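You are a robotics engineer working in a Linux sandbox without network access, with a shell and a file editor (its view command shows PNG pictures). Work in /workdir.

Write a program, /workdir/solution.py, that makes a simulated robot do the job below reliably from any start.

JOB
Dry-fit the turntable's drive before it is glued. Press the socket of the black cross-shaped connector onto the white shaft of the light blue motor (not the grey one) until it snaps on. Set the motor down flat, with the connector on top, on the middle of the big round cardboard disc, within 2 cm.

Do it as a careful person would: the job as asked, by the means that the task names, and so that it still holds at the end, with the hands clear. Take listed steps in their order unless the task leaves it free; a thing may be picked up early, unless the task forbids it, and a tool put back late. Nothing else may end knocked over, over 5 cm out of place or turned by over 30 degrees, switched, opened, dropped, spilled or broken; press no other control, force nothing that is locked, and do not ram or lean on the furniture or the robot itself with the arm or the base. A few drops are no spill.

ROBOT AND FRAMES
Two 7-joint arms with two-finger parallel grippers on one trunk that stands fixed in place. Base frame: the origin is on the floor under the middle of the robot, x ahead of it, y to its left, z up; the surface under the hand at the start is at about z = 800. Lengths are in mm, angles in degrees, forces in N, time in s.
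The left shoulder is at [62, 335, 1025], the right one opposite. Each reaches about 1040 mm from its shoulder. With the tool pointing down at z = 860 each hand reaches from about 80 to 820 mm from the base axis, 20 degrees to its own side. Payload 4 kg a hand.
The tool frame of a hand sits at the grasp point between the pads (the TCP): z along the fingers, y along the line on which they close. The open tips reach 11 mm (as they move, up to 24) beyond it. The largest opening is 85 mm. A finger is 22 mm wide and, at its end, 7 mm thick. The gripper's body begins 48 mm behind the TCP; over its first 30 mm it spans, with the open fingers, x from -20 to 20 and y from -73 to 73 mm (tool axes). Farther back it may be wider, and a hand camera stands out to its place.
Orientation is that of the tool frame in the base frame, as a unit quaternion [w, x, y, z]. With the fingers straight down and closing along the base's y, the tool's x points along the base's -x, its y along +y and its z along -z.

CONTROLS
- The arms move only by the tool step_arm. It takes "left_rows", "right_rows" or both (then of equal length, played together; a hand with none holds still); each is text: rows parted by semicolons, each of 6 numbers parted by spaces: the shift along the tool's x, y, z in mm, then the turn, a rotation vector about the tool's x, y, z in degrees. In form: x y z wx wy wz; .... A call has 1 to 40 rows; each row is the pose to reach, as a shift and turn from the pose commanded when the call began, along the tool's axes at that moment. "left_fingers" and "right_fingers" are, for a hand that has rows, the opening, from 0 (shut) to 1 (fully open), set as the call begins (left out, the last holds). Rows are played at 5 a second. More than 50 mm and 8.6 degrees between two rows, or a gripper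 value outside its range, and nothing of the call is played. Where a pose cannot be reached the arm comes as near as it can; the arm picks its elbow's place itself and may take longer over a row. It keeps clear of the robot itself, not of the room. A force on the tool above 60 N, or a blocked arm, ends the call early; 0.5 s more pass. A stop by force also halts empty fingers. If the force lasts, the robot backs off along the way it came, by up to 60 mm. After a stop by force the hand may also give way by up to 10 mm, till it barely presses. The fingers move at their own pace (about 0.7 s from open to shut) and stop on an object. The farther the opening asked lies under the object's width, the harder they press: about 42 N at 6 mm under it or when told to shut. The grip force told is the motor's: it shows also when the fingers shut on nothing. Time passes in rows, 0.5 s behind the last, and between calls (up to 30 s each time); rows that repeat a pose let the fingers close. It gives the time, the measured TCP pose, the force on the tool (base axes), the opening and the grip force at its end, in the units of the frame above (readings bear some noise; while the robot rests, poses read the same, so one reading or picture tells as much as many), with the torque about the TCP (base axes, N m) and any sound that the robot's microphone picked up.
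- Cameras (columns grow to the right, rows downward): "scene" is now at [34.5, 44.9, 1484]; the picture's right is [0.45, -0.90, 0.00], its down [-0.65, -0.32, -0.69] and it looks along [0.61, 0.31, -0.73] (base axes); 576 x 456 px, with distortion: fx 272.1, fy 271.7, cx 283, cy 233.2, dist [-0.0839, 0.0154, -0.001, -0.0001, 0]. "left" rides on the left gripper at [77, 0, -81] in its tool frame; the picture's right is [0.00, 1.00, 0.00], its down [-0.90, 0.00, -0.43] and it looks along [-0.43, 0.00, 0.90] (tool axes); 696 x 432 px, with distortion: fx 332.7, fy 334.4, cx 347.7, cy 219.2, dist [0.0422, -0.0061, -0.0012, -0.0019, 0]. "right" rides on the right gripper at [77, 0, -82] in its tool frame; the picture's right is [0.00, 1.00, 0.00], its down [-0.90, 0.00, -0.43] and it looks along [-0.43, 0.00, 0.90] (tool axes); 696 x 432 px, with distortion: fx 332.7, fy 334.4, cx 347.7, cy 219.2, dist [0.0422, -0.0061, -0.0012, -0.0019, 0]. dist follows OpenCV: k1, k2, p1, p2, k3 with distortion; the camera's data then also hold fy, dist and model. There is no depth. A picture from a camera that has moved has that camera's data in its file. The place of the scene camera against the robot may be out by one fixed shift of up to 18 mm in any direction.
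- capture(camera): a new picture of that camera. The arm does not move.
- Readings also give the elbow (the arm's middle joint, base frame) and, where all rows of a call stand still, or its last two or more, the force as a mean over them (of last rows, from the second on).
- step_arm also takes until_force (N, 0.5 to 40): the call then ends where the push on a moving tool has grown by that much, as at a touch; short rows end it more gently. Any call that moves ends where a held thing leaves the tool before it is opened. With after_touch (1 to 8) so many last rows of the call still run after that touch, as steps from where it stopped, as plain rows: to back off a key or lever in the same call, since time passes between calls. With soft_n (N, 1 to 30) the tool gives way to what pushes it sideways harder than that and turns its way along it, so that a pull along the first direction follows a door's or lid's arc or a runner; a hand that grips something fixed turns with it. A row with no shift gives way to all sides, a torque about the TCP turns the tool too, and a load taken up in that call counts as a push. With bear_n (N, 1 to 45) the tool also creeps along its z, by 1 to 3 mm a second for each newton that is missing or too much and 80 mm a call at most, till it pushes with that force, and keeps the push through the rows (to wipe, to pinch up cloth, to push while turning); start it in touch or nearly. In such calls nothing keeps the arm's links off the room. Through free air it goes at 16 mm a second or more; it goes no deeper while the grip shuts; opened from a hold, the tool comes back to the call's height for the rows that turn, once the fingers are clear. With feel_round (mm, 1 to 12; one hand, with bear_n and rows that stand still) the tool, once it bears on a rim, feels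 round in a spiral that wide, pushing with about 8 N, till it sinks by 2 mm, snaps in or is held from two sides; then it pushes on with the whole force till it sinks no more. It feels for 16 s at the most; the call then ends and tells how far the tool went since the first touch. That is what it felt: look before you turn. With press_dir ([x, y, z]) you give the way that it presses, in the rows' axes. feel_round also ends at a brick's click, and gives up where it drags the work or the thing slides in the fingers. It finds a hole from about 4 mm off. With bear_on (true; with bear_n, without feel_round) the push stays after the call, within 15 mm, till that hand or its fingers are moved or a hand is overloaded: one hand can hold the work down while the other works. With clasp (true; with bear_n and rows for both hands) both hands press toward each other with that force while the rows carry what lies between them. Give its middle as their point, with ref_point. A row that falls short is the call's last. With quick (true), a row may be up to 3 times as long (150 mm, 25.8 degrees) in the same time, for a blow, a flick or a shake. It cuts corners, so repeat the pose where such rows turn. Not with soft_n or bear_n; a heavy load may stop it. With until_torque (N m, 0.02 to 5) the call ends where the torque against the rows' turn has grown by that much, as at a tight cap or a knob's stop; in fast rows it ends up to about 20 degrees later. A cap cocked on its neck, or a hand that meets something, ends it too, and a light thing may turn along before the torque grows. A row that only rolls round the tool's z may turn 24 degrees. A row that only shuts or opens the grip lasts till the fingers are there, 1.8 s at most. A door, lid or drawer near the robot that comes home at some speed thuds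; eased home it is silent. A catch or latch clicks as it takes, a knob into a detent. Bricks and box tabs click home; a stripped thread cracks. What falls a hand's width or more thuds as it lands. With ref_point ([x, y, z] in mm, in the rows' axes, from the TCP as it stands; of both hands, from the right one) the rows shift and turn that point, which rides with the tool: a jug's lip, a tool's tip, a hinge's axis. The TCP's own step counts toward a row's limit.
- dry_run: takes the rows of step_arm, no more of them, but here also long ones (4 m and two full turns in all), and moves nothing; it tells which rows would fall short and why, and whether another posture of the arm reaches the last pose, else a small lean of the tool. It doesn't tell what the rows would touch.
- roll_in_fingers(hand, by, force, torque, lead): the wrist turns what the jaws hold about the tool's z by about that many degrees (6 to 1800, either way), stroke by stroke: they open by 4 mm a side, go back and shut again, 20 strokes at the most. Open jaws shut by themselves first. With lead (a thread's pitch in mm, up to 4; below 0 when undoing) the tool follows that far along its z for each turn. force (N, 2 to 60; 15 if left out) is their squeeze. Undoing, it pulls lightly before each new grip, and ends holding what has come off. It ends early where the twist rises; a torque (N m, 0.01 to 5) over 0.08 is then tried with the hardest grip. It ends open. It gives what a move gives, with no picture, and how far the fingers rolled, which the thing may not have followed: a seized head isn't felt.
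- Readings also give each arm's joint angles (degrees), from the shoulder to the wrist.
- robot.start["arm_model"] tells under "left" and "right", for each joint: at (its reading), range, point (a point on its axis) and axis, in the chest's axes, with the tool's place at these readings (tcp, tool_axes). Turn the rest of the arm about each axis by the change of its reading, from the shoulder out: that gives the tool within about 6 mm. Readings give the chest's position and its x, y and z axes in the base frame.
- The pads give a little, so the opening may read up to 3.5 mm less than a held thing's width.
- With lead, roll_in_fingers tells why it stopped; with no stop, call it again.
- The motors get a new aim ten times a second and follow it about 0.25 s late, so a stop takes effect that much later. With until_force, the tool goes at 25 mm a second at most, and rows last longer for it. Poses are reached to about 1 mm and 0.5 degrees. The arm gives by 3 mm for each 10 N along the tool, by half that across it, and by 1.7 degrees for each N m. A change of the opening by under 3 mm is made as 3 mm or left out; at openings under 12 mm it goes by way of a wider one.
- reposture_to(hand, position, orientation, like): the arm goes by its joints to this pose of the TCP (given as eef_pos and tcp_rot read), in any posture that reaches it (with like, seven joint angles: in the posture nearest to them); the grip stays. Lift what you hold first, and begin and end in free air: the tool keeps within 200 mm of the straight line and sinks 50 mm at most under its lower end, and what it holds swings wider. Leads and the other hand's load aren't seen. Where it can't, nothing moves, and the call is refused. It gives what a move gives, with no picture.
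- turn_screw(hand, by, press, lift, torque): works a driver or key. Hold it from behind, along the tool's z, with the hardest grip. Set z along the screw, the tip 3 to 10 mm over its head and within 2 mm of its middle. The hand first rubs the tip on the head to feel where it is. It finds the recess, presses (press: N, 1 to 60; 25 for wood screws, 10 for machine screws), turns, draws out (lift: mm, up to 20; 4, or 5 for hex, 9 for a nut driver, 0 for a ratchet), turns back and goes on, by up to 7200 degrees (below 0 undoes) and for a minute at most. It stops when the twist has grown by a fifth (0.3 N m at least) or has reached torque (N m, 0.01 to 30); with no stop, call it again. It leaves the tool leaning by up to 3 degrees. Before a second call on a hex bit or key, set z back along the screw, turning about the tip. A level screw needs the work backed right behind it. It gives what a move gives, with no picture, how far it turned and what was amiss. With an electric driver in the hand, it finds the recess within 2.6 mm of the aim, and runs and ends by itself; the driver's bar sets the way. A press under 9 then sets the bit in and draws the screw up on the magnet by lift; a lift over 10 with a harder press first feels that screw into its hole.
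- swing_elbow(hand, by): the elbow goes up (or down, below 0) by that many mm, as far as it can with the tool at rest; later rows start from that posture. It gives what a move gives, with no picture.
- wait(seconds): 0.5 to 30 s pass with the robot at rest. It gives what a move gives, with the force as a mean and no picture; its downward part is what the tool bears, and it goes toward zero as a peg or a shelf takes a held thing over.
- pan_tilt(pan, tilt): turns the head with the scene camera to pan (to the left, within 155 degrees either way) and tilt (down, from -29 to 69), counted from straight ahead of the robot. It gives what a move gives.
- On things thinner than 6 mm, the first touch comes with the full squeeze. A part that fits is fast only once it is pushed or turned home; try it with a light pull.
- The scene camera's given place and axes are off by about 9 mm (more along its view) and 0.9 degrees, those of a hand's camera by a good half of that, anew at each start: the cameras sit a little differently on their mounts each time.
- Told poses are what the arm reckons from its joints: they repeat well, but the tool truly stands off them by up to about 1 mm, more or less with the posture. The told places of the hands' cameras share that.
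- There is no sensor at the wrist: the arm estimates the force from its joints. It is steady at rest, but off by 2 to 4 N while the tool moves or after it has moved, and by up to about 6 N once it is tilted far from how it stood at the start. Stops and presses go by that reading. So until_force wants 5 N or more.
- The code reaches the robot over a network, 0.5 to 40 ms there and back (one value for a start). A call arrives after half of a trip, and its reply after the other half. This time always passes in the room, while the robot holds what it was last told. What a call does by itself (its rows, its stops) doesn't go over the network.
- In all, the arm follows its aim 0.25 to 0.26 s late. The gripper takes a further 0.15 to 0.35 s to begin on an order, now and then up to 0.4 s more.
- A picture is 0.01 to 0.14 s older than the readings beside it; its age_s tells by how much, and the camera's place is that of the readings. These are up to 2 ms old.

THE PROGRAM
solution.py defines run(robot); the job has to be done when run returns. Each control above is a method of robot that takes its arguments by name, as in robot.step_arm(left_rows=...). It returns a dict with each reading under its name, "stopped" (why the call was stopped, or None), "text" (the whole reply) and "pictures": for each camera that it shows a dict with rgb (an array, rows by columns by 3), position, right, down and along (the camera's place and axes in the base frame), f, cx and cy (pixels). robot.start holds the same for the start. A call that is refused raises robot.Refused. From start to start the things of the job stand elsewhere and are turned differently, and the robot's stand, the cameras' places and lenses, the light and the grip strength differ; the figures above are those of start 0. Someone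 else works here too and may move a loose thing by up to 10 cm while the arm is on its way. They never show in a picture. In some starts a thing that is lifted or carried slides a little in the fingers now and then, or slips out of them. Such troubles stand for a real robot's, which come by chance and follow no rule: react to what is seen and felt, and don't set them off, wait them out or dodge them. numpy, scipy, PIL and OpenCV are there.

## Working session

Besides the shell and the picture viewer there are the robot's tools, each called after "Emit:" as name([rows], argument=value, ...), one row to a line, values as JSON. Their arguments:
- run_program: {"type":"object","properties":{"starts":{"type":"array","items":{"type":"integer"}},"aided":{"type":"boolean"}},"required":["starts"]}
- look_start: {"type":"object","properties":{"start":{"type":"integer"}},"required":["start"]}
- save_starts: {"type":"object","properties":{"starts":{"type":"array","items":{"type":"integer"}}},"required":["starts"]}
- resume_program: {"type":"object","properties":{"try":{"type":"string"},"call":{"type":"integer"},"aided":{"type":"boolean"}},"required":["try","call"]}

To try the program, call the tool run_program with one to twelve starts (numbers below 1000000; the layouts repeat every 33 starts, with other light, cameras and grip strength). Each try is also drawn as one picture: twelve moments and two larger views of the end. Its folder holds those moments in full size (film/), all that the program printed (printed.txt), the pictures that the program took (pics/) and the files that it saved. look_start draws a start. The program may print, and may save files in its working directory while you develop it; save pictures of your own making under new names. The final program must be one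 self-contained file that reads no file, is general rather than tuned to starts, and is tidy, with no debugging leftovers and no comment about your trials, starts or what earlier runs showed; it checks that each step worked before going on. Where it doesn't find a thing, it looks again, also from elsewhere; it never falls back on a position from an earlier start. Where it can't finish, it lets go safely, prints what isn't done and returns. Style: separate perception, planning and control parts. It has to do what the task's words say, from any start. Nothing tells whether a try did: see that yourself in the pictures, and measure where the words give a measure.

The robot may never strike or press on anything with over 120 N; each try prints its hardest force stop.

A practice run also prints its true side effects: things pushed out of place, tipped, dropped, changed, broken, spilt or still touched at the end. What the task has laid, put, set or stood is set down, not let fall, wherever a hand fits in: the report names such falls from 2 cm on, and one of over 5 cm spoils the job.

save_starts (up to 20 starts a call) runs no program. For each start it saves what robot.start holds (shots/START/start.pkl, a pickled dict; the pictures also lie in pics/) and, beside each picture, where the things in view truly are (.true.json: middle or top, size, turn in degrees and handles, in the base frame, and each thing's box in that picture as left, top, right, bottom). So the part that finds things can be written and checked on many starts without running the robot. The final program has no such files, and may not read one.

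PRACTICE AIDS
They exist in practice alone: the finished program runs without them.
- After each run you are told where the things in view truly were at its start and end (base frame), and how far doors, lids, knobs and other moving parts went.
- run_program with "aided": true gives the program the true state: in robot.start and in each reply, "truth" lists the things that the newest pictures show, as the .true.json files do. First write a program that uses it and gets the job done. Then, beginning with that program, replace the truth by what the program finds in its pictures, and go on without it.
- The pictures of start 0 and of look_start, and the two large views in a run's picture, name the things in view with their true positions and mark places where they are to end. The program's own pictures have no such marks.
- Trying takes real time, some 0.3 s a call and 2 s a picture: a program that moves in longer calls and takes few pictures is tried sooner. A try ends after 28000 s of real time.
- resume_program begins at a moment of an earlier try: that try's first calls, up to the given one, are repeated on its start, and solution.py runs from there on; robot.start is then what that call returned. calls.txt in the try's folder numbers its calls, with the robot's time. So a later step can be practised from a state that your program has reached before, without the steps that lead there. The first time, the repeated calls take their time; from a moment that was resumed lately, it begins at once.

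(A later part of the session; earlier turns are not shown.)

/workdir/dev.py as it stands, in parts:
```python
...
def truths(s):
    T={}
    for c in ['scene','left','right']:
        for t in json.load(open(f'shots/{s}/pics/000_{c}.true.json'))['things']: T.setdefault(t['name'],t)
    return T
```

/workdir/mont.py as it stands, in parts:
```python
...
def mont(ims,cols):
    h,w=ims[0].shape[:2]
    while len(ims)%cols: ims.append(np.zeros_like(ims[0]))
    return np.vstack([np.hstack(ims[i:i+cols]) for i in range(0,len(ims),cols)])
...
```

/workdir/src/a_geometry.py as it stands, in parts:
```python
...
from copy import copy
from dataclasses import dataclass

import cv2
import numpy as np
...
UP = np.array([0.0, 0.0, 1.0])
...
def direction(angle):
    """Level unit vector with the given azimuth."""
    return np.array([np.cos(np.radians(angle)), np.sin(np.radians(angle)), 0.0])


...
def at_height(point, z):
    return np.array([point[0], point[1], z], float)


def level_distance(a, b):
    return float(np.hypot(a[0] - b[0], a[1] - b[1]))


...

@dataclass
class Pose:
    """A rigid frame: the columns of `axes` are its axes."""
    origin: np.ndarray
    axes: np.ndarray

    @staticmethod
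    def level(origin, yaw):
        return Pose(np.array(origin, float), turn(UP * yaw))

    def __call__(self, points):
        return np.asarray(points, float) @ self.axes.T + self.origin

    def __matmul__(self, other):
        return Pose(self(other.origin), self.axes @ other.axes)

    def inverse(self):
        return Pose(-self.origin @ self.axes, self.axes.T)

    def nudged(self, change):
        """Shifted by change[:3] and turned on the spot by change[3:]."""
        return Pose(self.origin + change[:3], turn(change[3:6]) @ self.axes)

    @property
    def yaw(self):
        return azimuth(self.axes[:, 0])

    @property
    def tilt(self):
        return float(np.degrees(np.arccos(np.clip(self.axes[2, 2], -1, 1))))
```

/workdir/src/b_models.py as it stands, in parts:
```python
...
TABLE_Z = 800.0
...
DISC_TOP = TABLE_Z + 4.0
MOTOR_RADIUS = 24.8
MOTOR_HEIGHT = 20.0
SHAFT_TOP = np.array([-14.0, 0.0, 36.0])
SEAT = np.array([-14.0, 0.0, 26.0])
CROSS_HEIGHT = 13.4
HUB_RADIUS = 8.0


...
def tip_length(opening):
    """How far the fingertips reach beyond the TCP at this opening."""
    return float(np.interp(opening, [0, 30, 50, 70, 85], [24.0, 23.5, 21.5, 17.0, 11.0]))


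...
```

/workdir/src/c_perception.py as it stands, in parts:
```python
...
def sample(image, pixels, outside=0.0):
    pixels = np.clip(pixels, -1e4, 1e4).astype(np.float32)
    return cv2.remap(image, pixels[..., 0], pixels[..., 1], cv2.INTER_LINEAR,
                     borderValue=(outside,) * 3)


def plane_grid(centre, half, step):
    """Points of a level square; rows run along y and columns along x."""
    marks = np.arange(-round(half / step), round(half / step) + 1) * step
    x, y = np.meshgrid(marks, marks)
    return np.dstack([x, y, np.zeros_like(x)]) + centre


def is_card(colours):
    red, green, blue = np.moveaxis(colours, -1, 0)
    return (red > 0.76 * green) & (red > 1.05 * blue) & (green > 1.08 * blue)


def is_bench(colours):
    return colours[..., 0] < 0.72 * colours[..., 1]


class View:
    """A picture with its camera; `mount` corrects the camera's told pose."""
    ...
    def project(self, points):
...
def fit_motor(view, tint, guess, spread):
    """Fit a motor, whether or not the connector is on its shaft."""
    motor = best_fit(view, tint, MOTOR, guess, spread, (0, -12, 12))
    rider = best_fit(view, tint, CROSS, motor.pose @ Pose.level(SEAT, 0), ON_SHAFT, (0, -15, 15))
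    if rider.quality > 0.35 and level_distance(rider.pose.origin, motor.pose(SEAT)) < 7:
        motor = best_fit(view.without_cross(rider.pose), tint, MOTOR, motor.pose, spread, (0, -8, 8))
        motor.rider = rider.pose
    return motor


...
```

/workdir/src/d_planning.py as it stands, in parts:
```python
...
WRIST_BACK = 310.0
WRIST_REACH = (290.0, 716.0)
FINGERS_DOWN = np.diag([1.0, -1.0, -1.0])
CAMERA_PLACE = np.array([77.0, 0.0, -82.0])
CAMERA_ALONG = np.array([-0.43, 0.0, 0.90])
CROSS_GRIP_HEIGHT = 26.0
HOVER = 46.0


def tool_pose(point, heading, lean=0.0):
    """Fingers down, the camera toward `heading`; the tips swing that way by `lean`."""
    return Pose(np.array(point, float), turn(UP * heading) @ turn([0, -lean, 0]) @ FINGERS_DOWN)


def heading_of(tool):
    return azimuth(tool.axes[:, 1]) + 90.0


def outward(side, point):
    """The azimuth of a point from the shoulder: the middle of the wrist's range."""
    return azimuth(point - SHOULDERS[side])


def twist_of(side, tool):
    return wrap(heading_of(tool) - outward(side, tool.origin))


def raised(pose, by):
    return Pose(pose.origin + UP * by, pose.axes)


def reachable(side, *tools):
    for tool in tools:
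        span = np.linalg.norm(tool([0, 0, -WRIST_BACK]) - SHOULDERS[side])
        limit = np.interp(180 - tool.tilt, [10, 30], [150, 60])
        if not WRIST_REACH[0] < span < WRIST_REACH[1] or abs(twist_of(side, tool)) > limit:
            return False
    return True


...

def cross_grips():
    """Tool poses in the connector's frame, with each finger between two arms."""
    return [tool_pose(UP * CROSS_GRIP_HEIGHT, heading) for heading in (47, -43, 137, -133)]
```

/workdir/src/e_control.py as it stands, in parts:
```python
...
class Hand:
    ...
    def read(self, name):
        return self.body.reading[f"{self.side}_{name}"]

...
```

View /workdir/v/m.png

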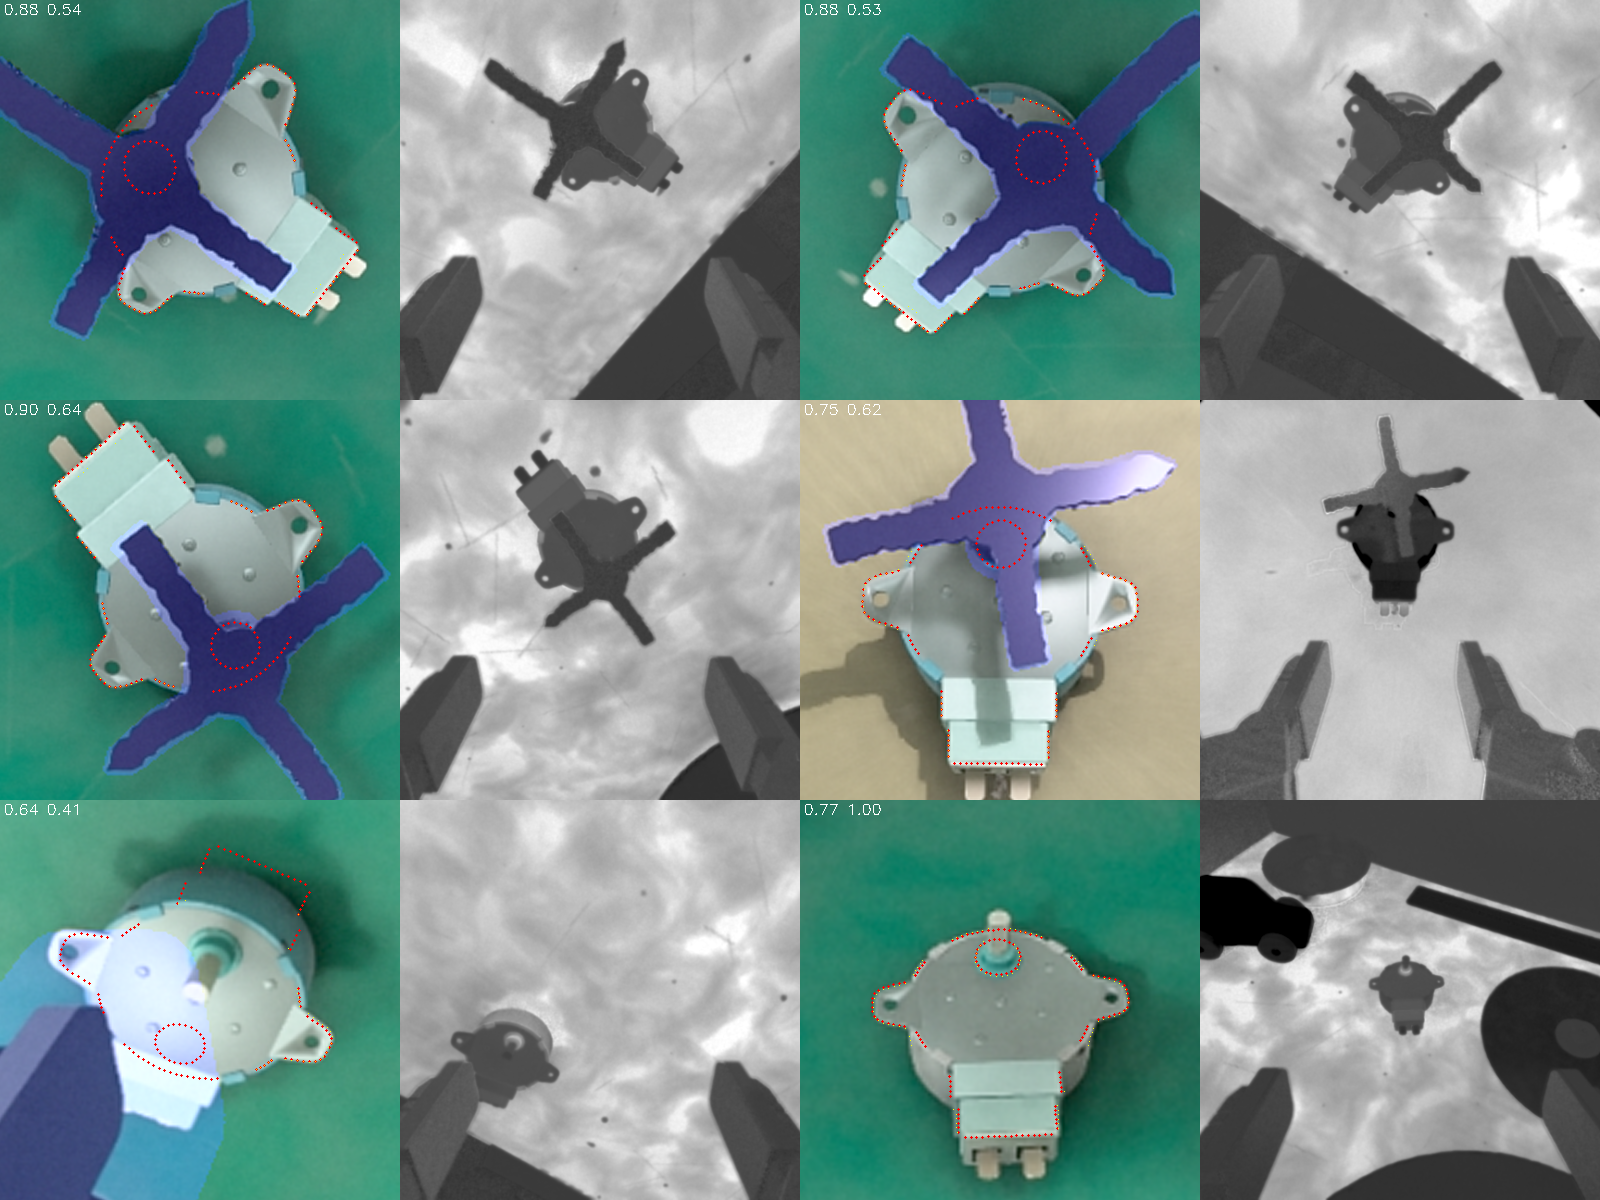

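```bash
cd /workdir && python - <<'EOF'
p='src/c_perception.py'; s=open(p).read()
s=s.replace("spread, (0, -12, 12))","spread, (0, -12, 12, 180))")
s=s.rstrip('\n')+'''


def support_height(view, place):
    """The height of what a part stands on: the bench, or a sheet of cardboard on it."""
    ring = np.array([place + 50 * direction(angle) for angle in range(0, 360, 5)])
    colours = view.colours(ring)
    return DISC_TOP if is_card(colours).sum() > is_bench(colours).sum() else TABLE_Z


def clutter(view, centre, half):
    """Points of the bench's plane where something other than bare bench is seen."""
    grid = plane_grid(centre, half, 10.0)
    taken = ~is_bench(sample(cv2.blur(view.rgb, (3, 3)), view.project(grid)))
    return grid[cv2.morphologyEx(taken.astype(np.uint8), cv2.MORPH_OPEN, np.ones((2, 2))) > 0]


'''
open(p,'w').write(s)

p='src/d_planning.py'; s=open(p).read()
s=s[:s.index('def cross_grips')]+'''@dataclass
class Plan:
    """A hand, its grip (the tool's pose in the part's frame) and where the part goes."""
    side: str
    grip: Pose
    goal: Pose

    def effort(self, start):
        """How awkward it is to carry the part from `start`; infinite if out of reach."""
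        ends = [start @ self.grip, self.goal @ self.grip]
        if not reachable(self.side, *ends, *(raised(end, HOVER) for end in ends)):
            return np.inf
        first, last = (twist_of(self.side, end) for end in ends)
        return max(abs(first), abs(last)) + 0.3 * abs(last - first) + 10 * (180 - self.grip.tilt)


def easiest(plans, start):
    best = min(plans, key=lambda plan: plan.effort(start))
    return best if np.isfinite(best.effort(start)) else None


def motor_grip(heading, lean):
    """The pads on the sides of the terminal block, their corners clear of casing and bench."""
    sine, cosine = np.sin(np.radians(lean)), np.cos(np.radians(lean))
    tip, half = tip_length(TERMINAL_WIDTH), FINGER_WIDTH / 2
    return tool_pose((21.5 + tip * sine + half * cosine, 0, 3 + tip * cosine + half * sine), heading, lean)


def plan_press(cross, motor):
    """Bring the socket onto the shaft's top, holding each finger between two arms."""
    return easiest([Plan(side, tool_pose(UP * CROSS_GRIP_HEIGHT, heading), motor @ Pose.level(SHAFT_TOP, 0))
                    for side in SHOULDERS for heading in (47, -43, 137, -133)], cross)


def plan_delivery(motor, disc):
    """Bring the motor to the disc's middle, which only a leaning hand reaches."""
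    return easiest([Plan(side, motor_grip(180, lean), Pose.level(disc, outward(side, disc) + 180 + twist))
                    for side in SHOULDERS for lean in range(0, 61, 5) for twist in (0, -20, 20)], motor)


def plan_shift(motor, cross, disc, obstacles):
    """Bring the motor to a free spot from which the remaining steps are in reach."""
    rated = []
    for shoulder, span, bearing in product(SHOULDERS.values(), range(450, 661, 30), range(-75, 76, 3)):
        spot = at_height(shoulder + span * direction(bearing), TABLE_Z)
        room = np.min(np.linalg.norm(obstacles - spot, axis=1), initial=WANTED_ROOM)
        if cross:
            way = np.linspace(motor.origin, spot, 12)[2:]
            room = min(room, np.linalg.norm(way - cross.origin, axis=1).min() - CROSS_RADIUS)
        if room > LEAST_ROOM:
            rated.append((level_distance(spot, motor.origin) - 8 * room, spot, bearing))
    for _, spot, bearing in sorted(rated, key=lambda entry: entry[0]):
        goal = Pose.level(spot, bearing + 180)
        grips = [motor_grip(0, 0)] + [motor_grip(180, lean) for lean in (0, 20, 40)]
        plan = easiest([Plan(side, grip, goal) for side in SHOULDERS for grip in grips], motor)
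        if plan and (cross is None or plan_press(cross, goal)) and plan_delivery(goal, disc):
            return plan
    return None


'''
s=s.replace("HOVER = 46.0\n","HOVER = 46.0\nWANTED_ROOM = 115.0\nLEAST_ROOM = 55.0\n")
s=s.replace('''        span = np.linalg.norm(tool([0, 0, -WRIST_BACK]) - SHOULDERS[side])
        limit = np.interp(180 - tool.tilt, [10, 30], [150, 60])
        if not WRIST_REACH[0] < span < WRIST_REACH[1] or abs(twist_of(side, tool)) > limit:
            return False
''','''        wrist = tool([0, 0, -WRIST_BACK])
        if not (WRIST_REACH[0] < np.linalg.norm(wrist - SHOULDERS[side]) < WRIST_REACH[1]
                and np.linalg.norm(wrist[:2]) > TRUNK_ROOM
                and abs(twist_of(side, tool)) < np.interp(180 - tool.tilt, [10, 30], [150, 60])):
            return False
''')
s=s.replace("WRIST_REACH = (290.0, 716.0)\n","WRIST_REACH = (290.0, 716.0)\nTRUNK_ROOM = 240.0\n")
open(p,'w').write(s)
p='src/a_geometry.py'; s=open(p).read()
s=s.replace('from dataclasses import dataclass\n','from dataclasses import dataclass\nfrom itertools import product\n'); open(p,'w').write(s)
p='src/b_models.py'; s=open(p).read()
s=s.replace("HUB_RADIUS = 8.0\n","CROSS_RADIUS = 41.0\nHUB_RADIUS = 8.0\nFINGER_WIDTH = 22.0\n").replace("MOTOR_HEIGHT = 20.0\n","MOTOR_HEIGHT = 20.0\nTERMINAL_WIDTH = 27.2\n")
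open(p,'w').write(s)
EOF
cat > t5.py <<'EOF'
from dev import *
import time
ims=[]
for s in range(33):
    T=truths(s); st=pickle.load(open(f'shots/{s}/start.pkl','rb')); v=View(st['pictures']['scene'])
    m=T['blue turntable motor']; motor=Pose.level(at_height(m['centre'],800),m['yaw'])@Pose.level((-8,0,0),0)
    cross=Pose.level(at_height(T['black cross connector']['centre'],800),-90); disc=np.array(T['cardboard disc middle']['top'])
    t0=time.time(); p=plan_press(cross,motor); d=plan_delivery(motor,disc); t1=time.time()
    ob=clutter(v,np.array([620,50,800.]),500)
    sh=None if p and d else plan_shift(motor,cross,disc,ob)
    print(s,motor.origin[:2].round(),round(motor.yaw),disc[:2],'press',p and (p.side,round(heading_of(p.grip))),'deliv',d and (d.side,round(180-d.grip.tilt)),'shift',sh and (sh.side,sh.goal.origin[:2].round(),round(sh.goal.yaw),round(sh.effort(motor)),round(np.linalg.norm(ob-sh.goal.origin,axis=1).min())),'%.2f %.2f'%(t1-t0,time.time()-t1))
    im=v.rgb[:,:,::-1].astype(np.uint8).copy()
    for q in v.project(ob): cv2.circle(im,tuple(np.round(q).astype(int)),0,(0,0,255),-1)
    if sh: cv2.circle(im,tuple(np.round(v.project(sh.goal.origin)).astype(int)),8,(0,255,255),2)
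    if s<6: ims.append(im)
cv2.imwrite('v/m.png',mont(ims,3))
EOF
python t5.py
```

```text
0 [530. 348.] 8 [850.  50.] press ('left', 47) deliv None shift ('left', array([529., 132.]), -135, 142, 129) 0.00 0.12
1 [429. 253.] -160 [800.  50.] press ('left', 137) deliv ('left', 15) shift None 0.01 0.00
2 [453.  60.] 54 [800.   0.] press ('right', 47) deliv ('left', 15) shift None 0.01 0.00
3 [515.  40.] -167 [800. -50.] press ('right', 137) deliv ('right', 15) shift None 0.01 0.00
4 [506. 158.] 29 [800. -50.] press ('right', 47) deliv None shift ('right', array([490.,  57.]), 147, 137, 115) 0.00 0.11
5 [486.  23.] 42 [800.   0.] press ('right', 47) deliv ('left', 15) shift None 0.01 0.00
6 [510. 173.] -134 [800.   0.] press ('left', 47) deliv ('right', 15) shift None 0.01 0.00
7 [433. 187.] -157 [750. -50.] press ('right', 137) deliv ('right', 5) shift None 0.01 0.00
8 [449. 288.] -129 [800.   0.] press ('left', 47) deliv ('right', 15) shift None 0.01 0.00
9 [407. -43.] 65 [800.   0.] press ('right', 47) deliv ('left', 15) shift None 0.01 0.00
10 [487.  17.] -60 [800. -50.] press ('left', 47) deliv ('right', 15) shift None 0.01 0.00
11 [378. 120.] -66 [750. -50.] press ('left', 47) deliv ('right', 5) shift None 0.01 0.00
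12 [583. 287.] -102 [850.   0.] press ('left', 47) deliv ('right', 25) shift None 0.01 0.00
13 [431.  14.] -76 [750.   0.] press ('left', 47) deliv ('right', 10) shift None 0.01 0.00
14 [462.  40.] -127 [750.   0.] press ('right', 137) deliv ('right', 10) shift None 0.01 0.00
15 [443.  86.] 73 [800.   0.] press ('right', 47) deliv ('left', 15) shift None 0.01 0.00
16 [424. 319.] 161 [750.   0.] press ('left', 137) deliv ('left', 10) shift None 0.00 0.00
17 [369.  56.] 11 [800. -50.] press ('right', 47) deliv None shift ('right', array([540.,  25.]), 147, 151, 119) 0.01 0.11
18 [430. 314.] 172 [800.  50.] press ('left', 137) deliv ('right', 25) shift None 0.00 0.00
19 [435.  90.] -140 [800.   0.] press ('right', 137) deliv ('right', 15) shift None 0.01 0.00
20 [466.  -3.] 90 [750. -50.] press ('left', -43) deliv ('left', 10) shift None 0.01 0.00
21 [531.  -4.] 95 [800. -50.] press ('left', -43) deliv ('left', 20) shift None 0.01 0.00
22 [556. 139.] -5 [800.   0.] press ('left', 47) deliv None shift ('left', array([484., 133.]), -132, 138, 114) 0.00 0.12
23 [609. 329.] 167 [850.   0.] press ('left', 137) deliv ('left', 25) shift None 0.01 0.00
24 [533.  42.] 175 [800.   0.] press ('right', 137) deliv ('left', 15) shift None 0.01 0.00
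25 [430. 123.] 8 [750. -50.] press ('right', 47) deliv ('right', 5) shift None 0.01 0.00
26 [459. 348.] 147 [800.  50.] press ('left', 137) deliv ('left', 15) shift None 0.00 0.00
27 [555. 221.] 154 [850.  50.] press ('left', 137) deliv ('left', 20) shift None 0.01 0.00
28 [474.  -7.] -173 [800.   0.] press ('right', 137) deliv ('right', 15) shift None 0.01 0.00
29 [487.  99.] 56 [750.  50.] press ('right', 47) deliv ('left', 5) shift None 0.01 0.00
30 [478. 296.] -178 [750.   0.] press ('left', 137) deliv ('left', 10) shift None 0.01 0.00
31 [483. 177.] -100 [ 800. -100.] press ('right', 137) deliv ('right', 10) shift None 0.01 0.00
32 [397.  49.] 96 [800.   0.] press ('left', 137) deliv ('left', 15) shift None 0.01 0.00
```

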